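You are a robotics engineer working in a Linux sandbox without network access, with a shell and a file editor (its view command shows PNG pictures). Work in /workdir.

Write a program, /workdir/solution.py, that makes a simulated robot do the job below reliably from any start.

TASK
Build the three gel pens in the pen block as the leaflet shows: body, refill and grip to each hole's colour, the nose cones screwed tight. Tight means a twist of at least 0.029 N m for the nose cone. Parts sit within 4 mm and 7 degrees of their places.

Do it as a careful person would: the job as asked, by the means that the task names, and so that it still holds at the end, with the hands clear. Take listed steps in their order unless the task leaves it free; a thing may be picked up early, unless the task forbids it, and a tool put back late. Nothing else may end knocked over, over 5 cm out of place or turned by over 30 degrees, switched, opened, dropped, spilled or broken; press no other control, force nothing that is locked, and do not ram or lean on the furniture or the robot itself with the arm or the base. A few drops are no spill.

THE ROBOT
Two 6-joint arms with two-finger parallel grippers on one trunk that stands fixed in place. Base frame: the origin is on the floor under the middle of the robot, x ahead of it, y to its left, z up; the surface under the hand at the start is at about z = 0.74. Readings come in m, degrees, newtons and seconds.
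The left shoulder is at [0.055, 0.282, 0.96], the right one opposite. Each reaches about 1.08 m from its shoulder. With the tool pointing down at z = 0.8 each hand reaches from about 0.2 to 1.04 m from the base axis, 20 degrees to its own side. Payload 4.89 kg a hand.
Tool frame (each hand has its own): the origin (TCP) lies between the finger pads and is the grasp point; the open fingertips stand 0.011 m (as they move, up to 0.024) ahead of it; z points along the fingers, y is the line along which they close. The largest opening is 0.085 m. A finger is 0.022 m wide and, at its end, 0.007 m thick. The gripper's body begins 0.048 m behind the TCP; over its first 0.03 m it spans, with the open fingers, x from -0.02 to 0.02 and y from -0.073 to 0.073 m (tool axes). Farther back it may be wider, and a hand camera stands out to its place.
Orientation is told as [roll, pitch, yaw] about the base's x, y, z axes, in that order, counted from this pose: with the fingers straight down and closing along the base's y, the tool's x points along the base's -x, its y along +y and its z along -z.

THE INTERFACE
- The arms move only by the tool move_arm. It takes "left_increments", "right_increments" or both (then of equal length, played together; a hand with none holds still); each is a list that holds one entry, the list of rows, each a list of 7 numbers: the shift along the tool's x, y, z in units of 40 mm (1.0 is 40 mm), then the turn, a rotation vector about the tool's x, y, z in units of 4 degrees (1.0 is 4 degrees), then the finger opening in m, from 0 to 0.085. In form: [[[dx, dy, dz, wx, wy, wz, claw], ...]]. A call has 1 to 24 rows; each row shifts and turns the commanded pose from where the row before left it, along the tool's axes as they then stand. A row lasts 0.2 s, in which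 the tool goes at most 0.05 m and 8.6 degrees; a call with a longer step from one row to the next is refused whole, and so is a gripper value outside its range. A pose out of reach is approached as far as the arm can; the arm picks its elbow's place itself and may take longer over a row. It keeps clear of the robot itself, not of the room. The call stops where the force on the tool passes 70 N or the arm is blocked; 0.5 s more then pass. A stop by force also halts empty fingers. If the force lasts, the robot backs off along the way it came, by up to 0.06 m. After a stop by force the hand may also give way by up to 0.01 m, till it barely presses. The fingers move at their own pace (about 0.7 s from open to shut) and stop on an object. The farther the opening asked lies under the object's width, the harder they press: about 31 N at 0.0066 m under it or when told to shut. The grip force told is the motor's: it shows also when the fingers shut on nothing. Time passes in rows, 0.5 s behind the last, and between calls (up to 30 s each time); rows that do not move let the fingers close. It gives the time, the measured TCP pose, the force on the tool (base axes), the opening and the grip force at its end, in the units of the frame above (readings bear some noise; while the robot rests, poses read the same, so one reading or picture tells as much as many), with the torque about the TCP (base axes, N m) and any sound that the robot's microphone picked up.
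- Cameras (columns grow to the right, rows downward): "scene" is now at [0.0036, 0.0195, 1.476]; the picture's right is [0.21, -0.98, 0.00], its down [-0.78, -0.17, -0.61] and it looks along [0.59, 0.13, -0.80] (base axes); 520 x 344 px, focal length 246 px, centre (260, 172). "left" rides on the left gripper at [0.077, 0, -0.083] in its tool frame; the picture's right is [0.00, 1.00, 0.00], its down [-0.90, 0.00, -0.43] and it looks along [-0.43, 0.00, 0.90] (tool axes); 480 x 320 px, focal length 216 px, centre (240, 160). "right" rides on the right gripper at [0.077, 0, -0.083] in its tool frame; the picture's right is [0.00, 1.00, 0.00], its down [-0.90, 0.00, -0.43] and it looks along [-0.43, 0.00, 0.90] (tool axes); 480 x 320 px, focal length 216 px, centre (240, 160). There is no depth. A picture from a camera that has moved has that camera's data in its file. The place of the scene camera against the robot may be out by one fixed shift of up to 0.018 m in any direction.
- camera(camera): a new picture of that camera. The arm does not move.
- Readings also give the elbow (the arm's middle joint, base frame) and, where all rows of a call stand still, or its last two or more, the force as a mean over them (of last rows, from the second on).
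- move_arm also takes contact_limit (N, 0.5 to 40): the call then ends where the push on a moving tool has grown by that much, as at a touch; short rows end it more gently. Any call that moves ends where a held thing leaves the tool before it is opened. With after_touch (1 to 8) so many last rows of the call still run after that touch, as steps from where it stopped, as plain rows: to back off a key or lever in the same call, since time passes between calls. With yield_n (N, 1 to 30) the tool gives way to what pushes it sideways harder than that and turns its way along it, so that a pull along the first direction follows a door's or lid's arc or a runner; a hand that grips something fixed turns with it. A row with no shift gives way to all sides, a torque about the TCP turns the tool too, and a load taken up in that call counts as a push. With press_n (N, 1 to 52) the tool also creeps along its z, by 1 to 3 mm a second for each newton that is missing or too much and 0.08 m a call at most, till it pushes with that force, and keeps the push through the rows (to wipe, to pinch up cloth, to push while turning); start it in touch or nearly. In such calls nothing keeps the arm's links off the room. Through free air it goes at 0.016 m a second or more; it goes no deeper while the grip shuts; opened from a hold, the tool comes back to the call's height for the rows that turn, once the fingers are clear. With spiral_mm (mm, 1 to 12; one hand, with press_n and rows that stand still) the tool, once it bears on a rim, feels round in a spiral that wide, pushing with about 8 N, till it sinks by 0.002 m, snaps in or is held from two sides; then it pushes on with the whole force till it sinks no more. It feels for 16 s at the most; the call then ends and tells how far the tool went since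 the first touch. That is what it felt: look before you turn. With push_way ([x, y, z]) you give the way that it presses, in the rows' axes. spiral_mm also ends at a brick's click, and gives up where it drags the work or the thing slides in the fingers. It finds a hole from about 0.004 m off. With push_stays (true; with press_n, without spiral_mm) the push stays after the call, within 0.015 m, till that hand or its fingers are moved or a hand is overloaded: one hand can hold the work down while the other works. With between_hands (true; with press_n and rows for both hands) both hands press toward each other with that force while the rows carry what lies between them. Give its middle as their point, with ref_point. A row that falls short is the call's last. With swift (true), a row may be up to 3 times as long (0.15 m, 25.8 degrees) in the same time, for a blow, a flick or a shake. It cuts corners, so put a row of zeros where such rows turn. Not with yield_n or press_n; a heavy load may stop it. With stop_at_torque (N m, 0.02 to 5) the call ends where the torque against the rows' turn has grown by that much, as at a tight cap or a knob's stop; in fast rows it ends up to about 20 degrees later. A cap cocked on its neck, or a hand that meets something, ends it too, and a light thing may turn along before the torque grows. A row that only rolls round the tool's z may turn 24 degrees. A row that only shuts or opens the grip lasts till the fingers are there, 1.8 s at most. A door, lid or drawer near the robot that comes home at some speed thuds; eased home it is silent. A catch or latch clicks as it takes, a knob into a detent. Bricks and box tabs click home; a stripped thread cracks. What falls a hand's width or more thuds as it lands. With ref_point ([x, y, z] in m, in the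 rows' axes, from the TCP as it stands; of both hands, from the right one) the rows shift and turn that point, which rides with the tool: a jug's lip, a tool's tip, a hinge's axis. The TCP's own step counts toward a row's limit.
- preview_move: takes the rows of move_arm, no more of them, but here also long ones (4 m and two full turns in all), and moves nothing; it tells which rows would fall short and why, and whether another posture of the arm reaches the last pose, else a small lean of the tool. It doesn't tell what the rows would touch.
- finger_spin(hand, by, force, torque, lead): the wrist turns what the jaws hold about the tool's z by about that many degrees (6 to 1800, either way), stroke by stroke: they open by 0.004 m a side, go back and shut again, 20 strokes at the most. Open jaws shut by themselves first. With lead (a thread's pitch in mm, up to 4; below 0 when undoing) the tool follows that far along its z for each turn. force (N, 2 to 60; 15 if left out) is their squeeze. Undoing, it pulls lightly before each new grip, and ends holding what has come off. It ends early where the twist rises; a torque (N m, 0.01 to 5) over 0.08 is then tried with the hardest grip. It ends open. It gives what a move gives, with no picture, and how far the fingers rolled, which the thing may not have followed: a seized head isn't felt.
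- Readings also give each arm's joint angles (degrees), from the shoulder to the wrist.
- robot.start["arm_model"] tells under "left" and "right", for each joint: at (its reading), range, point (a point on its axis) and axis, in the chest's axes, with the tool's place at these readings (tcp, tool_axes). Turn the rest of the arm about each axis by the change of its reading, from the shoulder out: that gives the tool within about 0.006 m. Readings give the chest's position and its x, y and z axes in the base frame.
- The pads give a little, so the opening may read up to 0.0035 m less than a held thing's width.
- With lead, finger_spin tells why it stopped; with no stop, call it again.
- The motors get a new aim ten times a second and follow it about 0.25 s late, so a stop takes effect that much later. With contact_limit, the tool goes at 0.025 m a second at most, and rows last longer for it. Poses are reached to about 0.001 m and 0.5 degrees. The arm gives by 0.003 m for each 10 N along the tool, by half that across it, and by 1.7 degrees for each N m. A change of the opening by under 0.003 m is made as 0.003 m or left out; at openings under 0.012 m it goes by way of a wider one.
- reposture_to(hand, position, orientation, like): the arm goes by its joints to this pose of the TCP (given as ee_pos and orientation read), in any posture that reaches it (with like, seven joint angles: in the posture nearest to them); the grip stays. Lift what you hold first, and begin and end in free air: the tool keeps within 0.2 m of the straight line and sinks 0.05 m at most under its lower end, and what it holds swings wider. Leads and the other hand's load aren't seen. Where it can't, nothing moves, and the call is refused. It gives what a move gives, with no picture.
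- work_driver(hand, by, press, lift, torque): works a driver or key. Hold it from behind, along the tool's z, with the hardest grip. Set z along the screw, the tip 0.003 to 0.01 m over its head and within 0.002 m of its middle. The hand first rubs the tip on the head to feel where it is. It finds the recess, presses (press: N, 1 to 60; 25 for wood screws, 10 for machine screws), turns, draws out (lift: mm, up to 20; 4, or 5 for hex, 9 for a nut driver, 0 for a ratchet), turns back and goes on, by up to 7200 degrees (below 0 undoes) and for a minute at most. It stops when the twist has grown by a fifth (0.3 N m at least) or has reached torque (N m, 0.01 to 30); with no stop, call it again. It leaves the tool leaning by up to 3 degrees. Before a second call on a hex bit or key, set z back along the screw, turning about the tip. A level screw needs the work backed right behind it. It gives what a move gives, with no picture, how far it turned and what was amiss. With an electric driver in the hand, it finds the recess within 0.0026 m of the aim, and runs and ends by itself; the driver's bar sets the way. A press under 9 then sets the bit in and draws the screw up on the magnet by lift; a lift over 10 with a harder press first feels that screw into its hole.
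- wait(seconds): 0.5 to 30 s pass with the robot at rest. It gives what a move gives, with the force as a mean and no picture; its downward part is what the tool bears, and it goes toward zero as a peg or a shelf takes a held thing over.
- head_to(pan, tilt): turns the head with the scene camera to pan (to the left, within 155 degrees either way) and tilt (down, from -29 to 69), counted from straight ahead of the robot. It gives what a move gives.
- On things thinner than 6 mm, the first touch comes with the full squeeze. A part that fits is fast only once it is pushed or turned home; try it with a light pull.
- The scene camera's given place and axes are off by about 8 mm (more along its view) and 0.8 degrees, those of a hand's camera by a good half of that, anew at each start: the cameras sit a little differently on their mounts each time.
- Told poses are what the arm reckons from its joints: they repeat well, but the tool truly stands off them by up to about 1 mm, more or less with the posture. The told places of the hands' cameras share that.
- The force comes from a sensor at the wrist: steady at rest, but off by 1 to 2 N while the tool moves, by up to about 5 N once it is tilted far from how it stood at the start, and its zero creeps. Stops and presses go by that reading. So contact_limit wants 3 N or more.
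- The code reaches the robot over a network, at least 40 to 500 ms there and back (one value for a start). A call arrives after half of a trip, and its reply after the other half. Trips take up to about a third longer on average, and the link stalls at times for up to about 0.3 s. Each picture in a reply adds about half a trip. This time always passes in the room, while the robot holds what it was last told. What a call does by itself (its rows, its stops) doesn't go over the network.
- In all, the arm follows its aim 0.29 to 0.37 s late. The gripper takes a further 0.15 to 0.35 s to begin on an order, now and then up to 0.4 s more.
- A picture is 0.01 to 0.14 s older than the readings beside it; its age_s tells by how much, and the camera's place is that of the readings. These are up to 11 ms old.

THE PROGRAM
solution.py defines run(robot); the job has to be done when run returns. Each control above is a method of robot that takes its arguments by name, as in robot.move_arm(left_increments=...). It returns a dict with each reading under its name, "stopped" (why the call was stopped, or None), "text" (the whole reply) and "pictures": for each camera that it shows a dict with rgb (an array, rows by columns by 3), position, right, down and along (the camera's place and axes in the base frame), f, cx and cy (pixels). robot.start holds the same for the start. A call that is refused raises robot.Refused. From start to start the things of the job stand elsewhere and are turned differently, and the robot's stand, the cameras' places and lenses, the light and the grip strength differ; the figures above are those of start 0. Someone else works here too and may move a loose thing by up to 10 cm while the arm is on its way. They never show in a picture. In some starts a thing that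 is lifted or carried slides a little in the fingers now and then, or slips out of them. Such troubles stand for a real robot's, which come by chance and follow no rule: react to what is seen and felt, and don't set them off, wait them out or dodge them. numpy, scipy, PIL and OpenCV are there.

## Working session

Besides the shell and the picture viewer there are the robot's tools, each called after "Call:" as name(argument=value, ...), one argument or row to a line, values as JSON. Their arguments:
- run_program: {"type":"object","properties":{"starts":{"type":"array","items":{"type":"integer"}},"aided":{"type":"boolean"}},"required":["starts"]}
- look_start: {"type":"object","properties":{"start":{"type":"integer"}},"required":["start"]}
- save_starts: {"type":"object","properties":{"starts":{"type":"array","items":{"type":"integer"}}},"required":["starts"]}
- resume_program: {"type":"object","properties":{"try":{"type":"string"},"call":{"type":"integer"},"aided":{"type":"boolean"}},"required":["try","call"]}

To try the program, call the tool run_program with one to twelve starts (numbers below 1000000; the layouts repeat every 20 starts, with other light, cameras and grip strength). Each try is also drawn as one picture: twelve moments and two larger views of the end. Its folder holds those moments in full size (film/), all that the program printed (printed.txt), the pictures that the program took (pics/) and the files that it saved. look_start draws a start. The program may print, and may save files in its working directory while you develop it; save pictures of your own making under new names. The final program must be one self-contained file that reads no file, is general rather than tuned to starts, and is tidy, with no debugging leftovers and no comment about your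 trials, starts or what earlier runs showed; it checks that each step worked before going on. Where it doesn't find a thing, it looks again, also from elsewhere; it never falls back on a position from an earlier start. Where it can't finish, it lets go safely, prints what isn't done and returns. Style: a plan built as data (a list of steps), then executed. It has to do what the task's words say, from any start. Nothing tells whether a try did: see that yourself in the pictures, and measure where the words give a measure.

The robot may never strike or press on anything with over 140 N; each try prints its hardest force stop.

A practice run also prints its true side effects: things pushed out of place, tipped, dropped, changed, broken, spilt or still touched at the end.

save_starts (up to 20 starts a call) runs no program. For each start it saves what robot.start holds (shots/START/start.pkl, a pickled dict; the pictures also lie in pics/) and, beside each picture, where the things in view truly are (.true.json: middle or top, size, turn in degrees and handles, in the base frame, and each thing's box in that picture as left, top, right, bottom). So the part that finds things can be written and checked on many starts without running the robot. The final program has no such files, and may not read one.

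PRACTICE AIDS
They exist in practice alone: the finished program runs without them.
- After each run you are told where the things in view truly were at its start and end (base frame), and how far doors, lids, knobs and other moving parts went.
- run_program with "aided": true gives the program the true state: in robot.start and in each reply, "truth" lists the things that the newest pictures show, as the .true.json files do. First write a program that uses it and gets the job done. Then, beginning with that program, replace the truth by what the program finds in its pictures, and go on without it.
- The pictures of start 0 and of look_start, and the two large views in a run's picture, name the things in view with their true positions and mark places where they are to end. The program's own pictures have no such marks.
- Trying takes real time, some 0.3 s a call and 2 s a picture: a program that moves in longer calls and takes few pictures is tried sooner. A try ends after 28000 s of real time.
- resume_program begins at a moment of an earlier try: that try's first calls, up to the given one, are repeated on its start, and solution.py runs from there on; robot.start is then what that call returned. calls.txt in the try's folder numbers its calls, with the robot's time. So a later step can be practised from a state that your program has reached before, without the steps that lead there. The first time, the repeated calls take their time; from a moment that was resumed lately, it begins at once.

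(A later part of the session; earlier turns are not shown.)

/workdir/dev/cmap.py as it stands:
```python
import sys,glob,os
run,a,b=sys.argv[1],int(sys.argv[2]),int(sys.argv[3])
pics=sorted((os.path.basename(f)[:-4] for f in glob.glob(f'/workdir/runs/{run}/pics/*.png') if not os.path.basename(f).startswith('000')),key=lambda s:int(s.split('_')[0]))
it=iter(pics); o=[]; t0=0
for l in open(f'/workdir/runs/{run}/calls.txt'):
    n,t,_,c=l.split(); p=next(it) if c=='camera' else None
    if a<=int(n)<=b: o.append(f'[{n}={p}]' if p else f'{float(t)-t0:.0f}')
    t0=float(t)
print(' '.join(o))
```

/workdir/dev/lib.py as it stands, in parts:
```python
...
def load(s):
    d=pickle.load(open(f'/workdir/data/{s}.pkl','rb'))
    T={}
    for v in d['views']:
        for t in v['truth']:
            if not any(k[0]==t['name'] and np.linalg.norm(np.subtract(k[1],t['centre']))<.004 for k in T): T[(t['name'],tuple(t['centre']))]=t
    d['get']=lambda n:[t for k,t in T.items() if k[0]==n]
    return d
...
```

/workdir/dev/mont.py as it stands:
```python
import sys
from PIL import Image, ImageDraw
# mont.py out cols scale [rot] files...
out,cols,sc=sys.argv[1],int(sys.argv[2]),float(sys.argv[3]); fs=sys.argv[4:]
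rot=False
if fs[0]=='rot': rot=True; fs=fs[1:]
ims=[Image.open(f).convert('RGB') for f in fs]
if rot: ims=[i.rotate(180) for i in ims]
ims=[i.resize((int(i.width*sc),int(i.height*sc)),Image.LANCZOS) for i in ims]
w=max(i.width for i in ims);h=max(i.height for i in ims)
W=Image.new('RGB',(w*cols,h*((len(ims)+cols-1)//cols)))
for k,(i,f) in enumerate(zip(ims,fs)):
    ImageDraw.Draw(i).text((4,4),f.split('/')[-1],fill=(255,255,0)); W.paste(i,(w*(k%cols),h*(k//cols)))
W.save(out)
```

View /tmp/m.png

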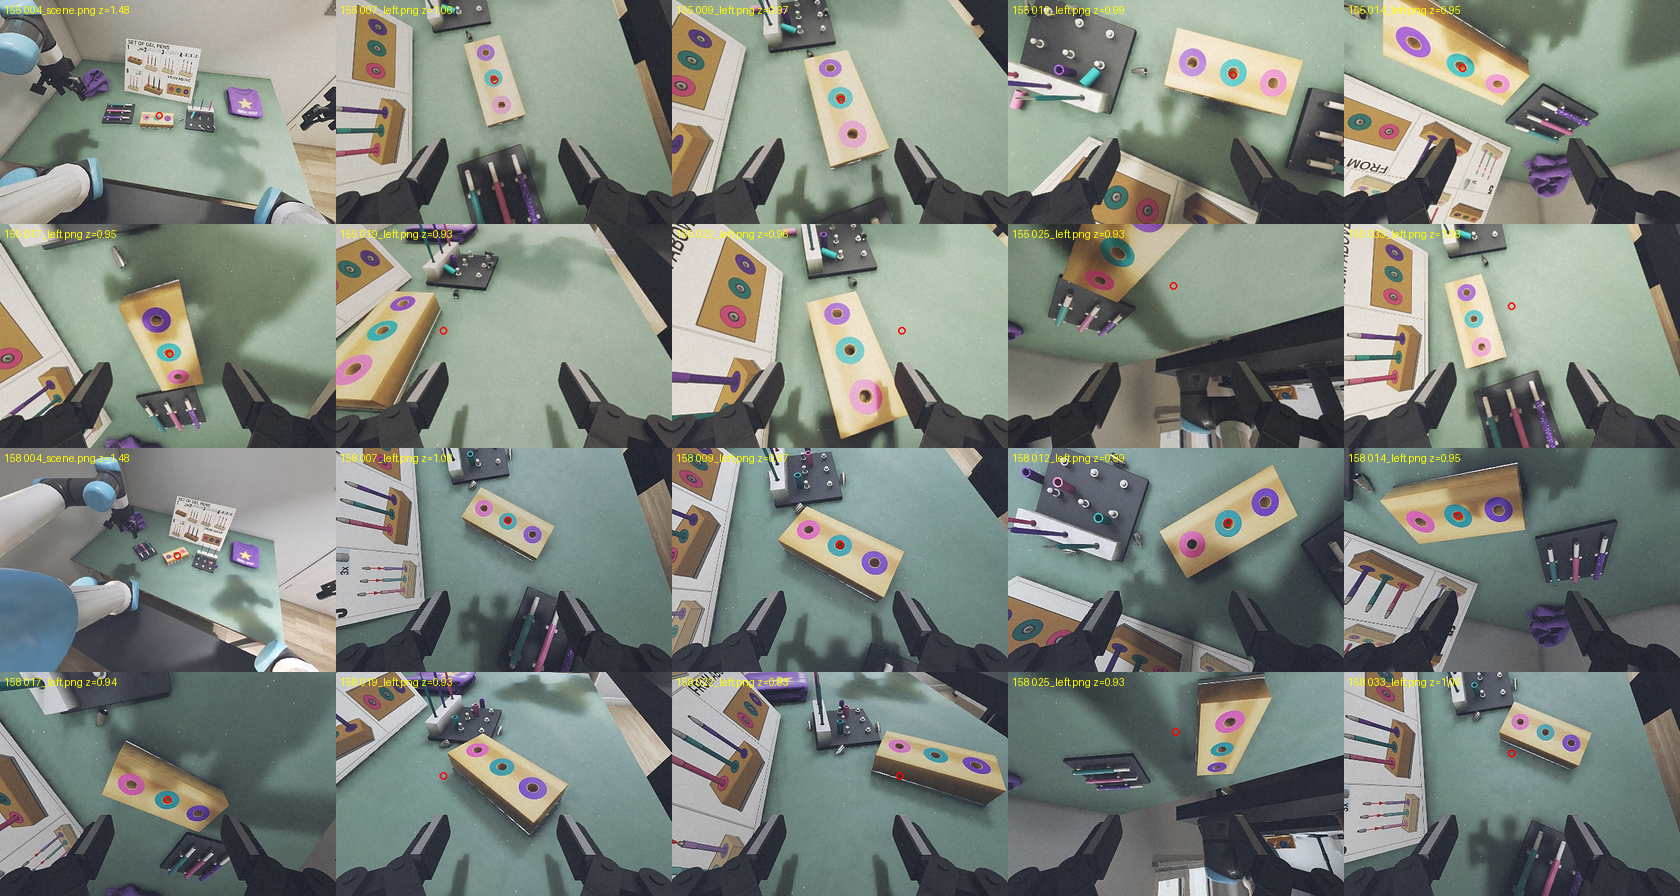

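View /tmp/end041.png

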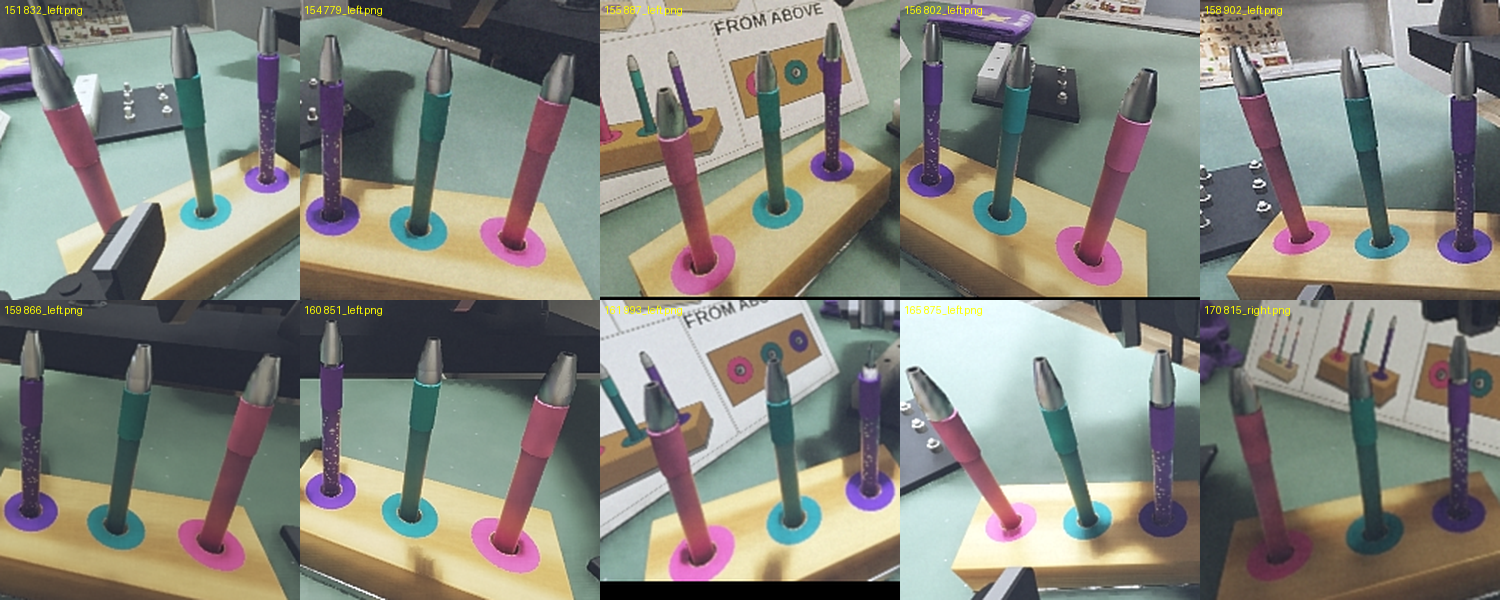

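View /tmp/ref041a.png

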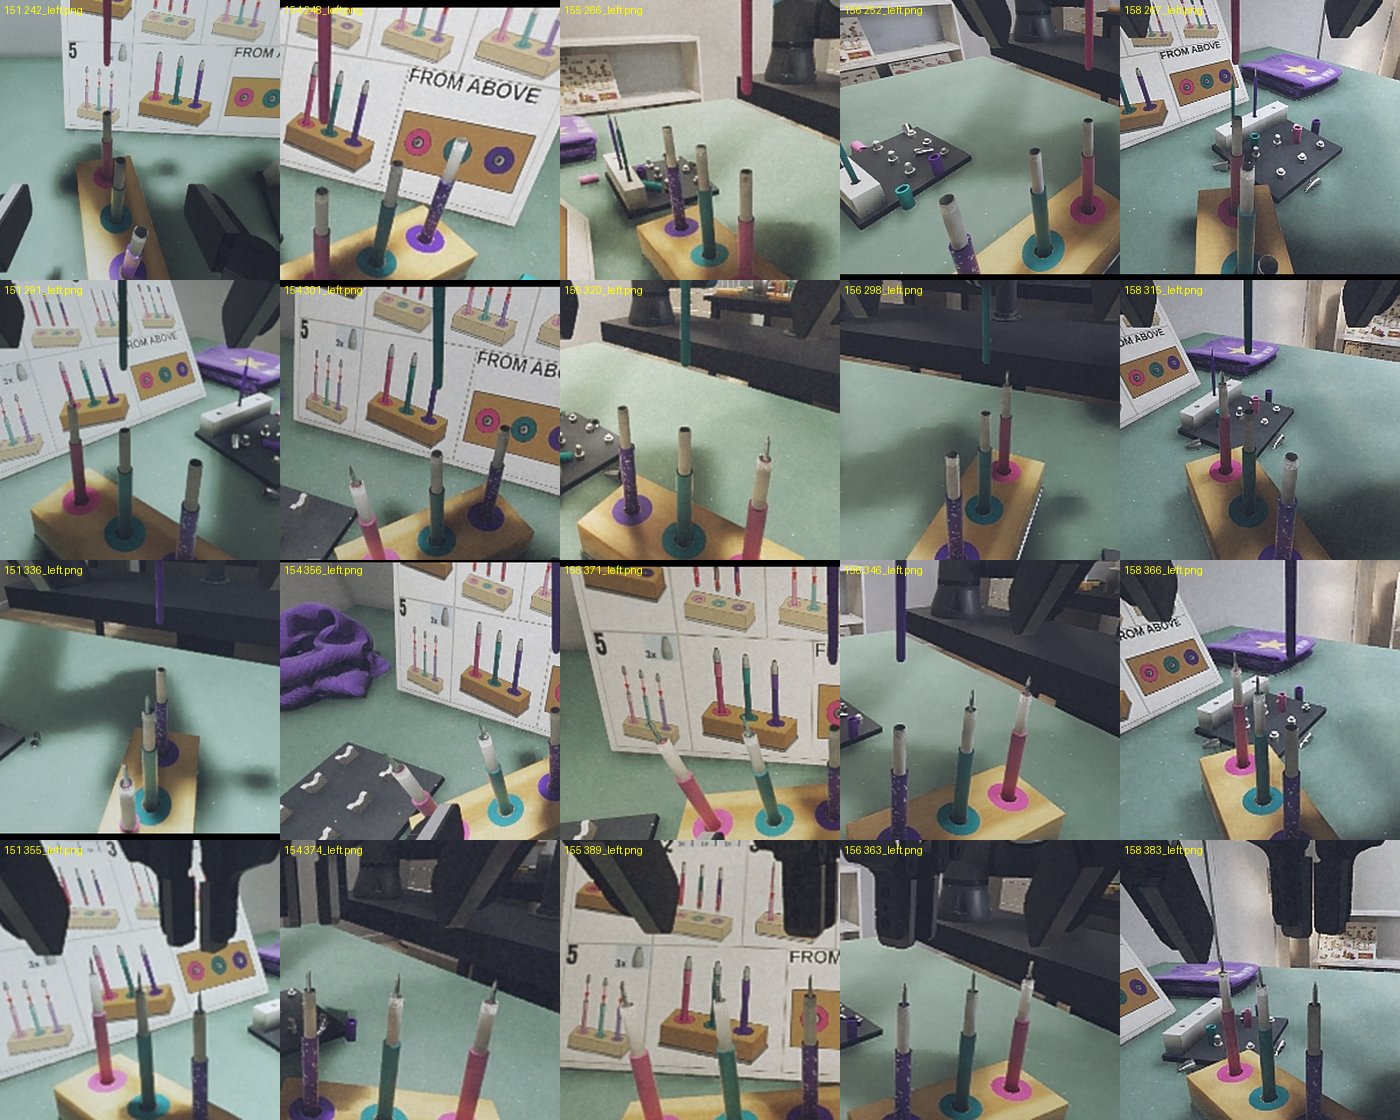

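View /tmp/ref041b.png

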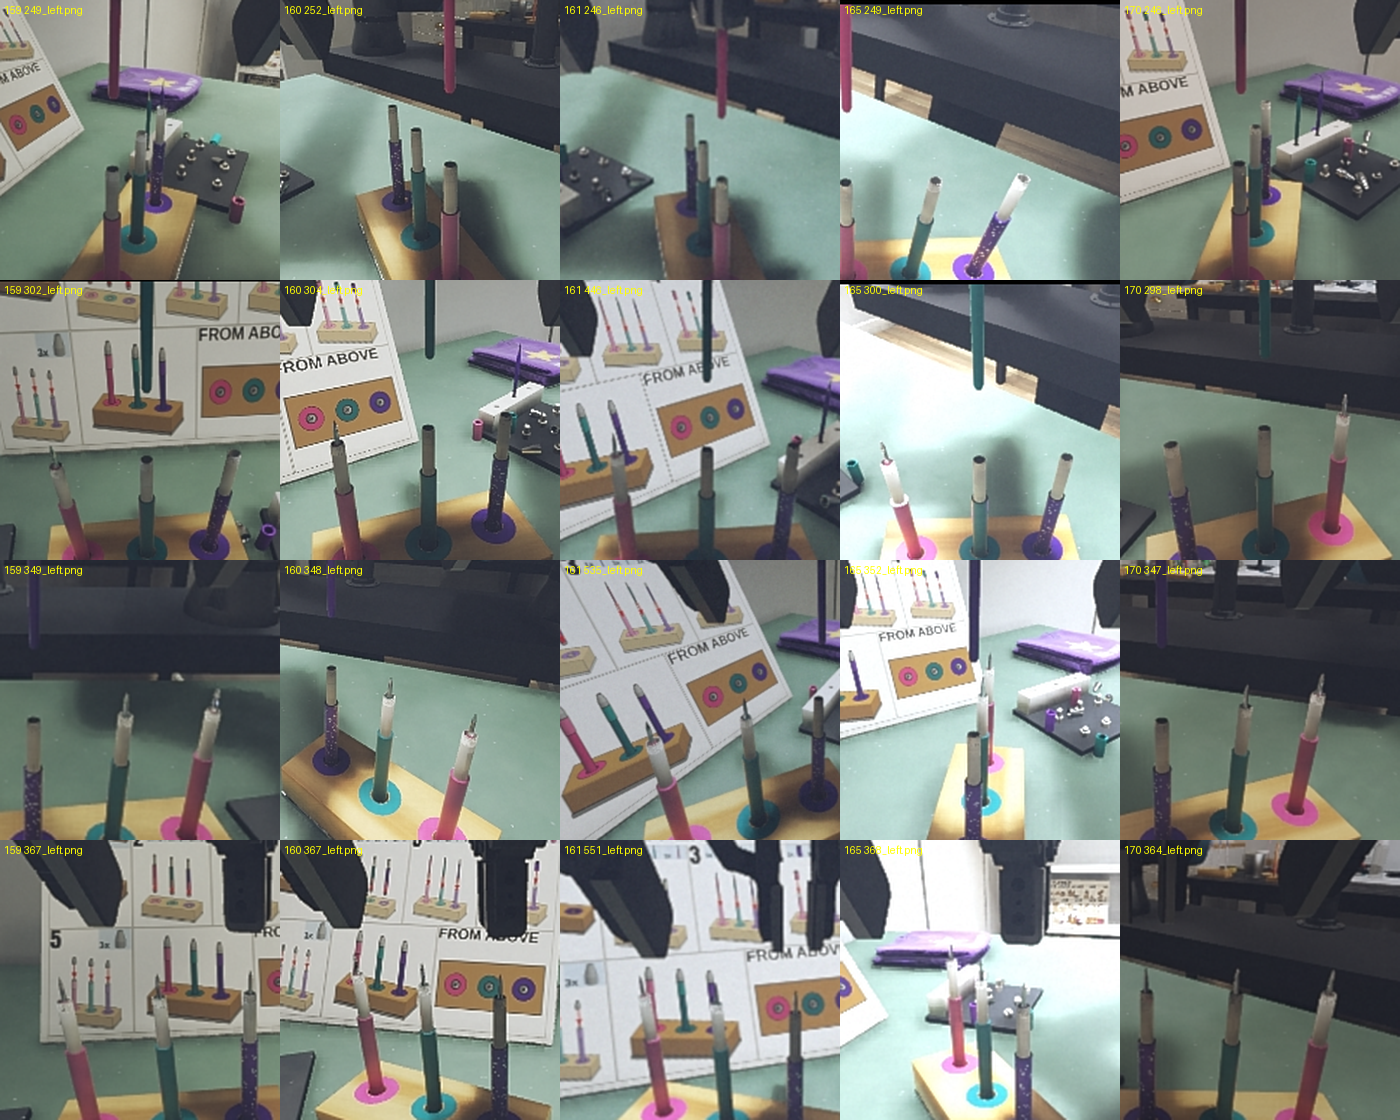

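```bash
cd /workdir && python3 - <<'E'
import json, numpy as np
CAM=np.column_stack([[0,1,0],np.array([-0.9,0,-0.43])/np.hypot(.9,.43),np.array([-0.43,0,0.9])/np.hypot(.9,.43)])
for s in (155,158):
    for k in ('017','019'):
        d=json.load(open(f'runs/041_start{s}/pics/{k}_left.json'))
        ax=np.column_stack([d['right'],d['down'],d['along']])@CAM.T; p=np.array(d['position'])-ax@[0.077,0,-0.083]
        print(s,k,'tcp',p.round(3),'lowest fingertip',min((p+ax@[x,y,0.011])[2] for x in(-.011,.011) for y in(-.05,.05)).round(3))
E
python3 dev/cmap.py 041_start161 200 420; P=runs/041_start161/pics; python3 dev/mont.py /tmp/m.png 5 0.7 $(ls $P/*.png | sort -t/ -k4 -n | awk -F/ '{n=$4+0; if(n>=246&&n<=450) print}' | awk 'NR%4==1' | head -20)
```

```text
155 017 tcp [0.507 0.083 0.877] lowest fingertip 0.864
155 019 tcp [0.419 0.218 0.826] lowest fingertip 0.811
158 017 tcp [0.551 0.17  0.876] lowest fingertip 0.864
158 019 tcp [0.464 0.303 0.826] lowest fingertip 0.812
3 6 2 3 [204=242_left] 3 [206=244_left] 3 [208=246_left] 3 2 2 3 2 3 2 3 1 1 2 1 2 2 3 [224=263_left] 4 [226=265_left] 6 2 6 2 [231=271_left] 4 5 [234=274_left] 2 3 [237=277_left] 6 2 3 [241=282_left] 4 [243=284_left] 6 2 5 [247=288_right] 6 3 [250=291_right] 3 [252=293_right] 6 1 [255=297_right] 3 3 [258=300_right] 15 5 [261=303_left] 3 6 1 [265=308_left] 4 [267=310_left] 3 5 [270=313_left] 2 4 [273=316_left] 9 5 [276=319_right] 6 2 4 [280=324_right] 5 [282=326_right] 5 4 [285=329_right] 4 [287=331_right] 5 2 [290=334_right] 5 [292=336_right] 3 [294=339_right] 7 [296=341_right] 6 4 [299=344_right] 2 6 1 [303=348_right] 2 6 3 [307=352_right] 6 6 2 [311=357_right] 12 [313=359_right] 5 [315=361_right] 6 2 [318=364_right] 3 [320=366_right] 2 [322=368_right] 16 5 [325=372_left] 3 6 1 [329=376_left] 4 [331=378_left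] 2 5 [334=381_left] 2 4 [337=384_left] 9 5 [340=388_right] 6 2 4 [344=392_right] 5 [346=394_right] 5 4 [349=397_right] 4 [351=399_right] 3 4 [354=402_right] 5 [356=404_right] 3 [358=406_right] 7 [360=409_right] 6 4 [363=412_right] 2 6 1 [367=416_right] 2 6 3 [371=420_right] 6 6 2 [375=424_right] 10 [377=426_right] 5 [379=429_right] 3 [381=431_right] 4 3 1 4 2 1 3 3 5 [391=441_left] 6 3 [394=444_left] 3 [396=446_left] 2 2 2 3 2 3 2 3 1 1 2 1 2 2 2 [412=463_left] 4 3 [415=466_left] 4 2 4 [419=470_right] 6
```

View /tmp/m.png

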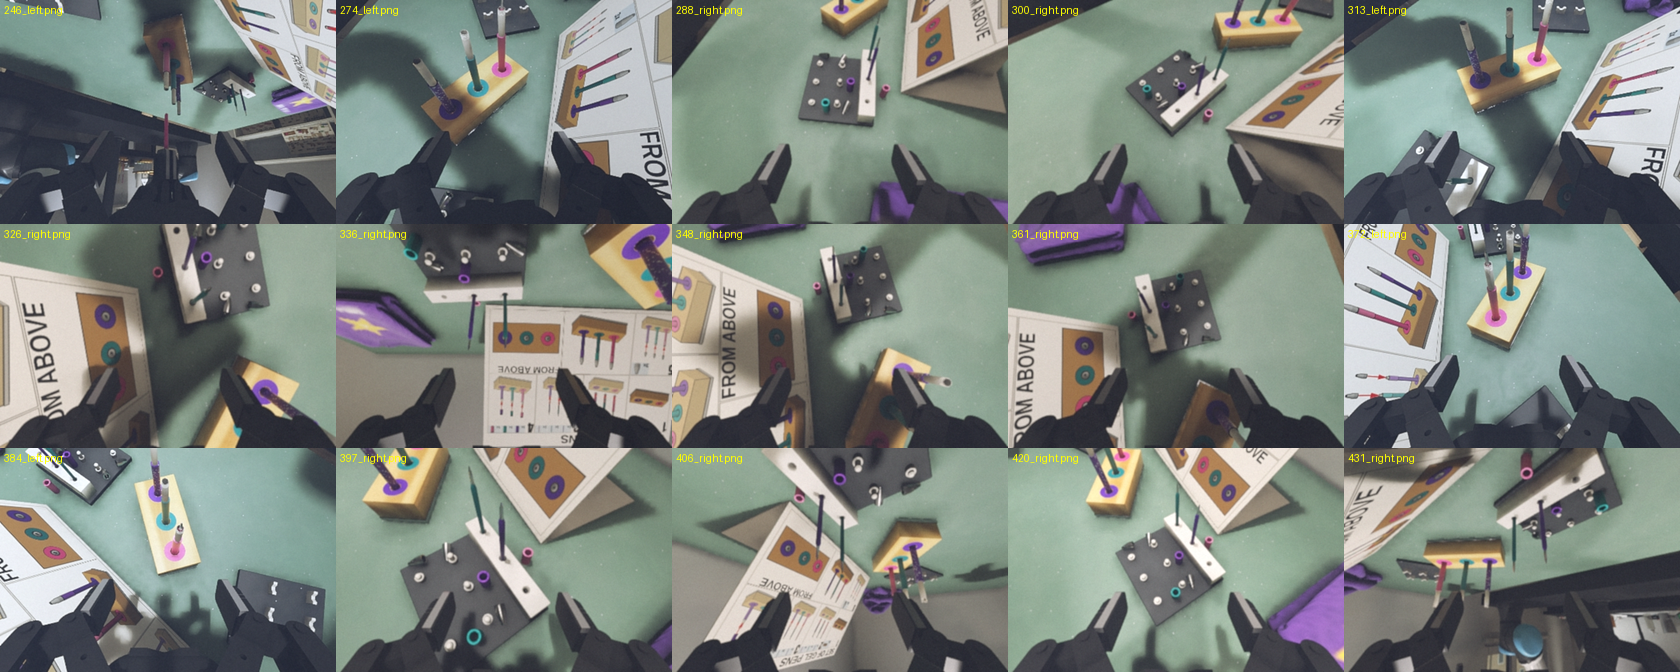

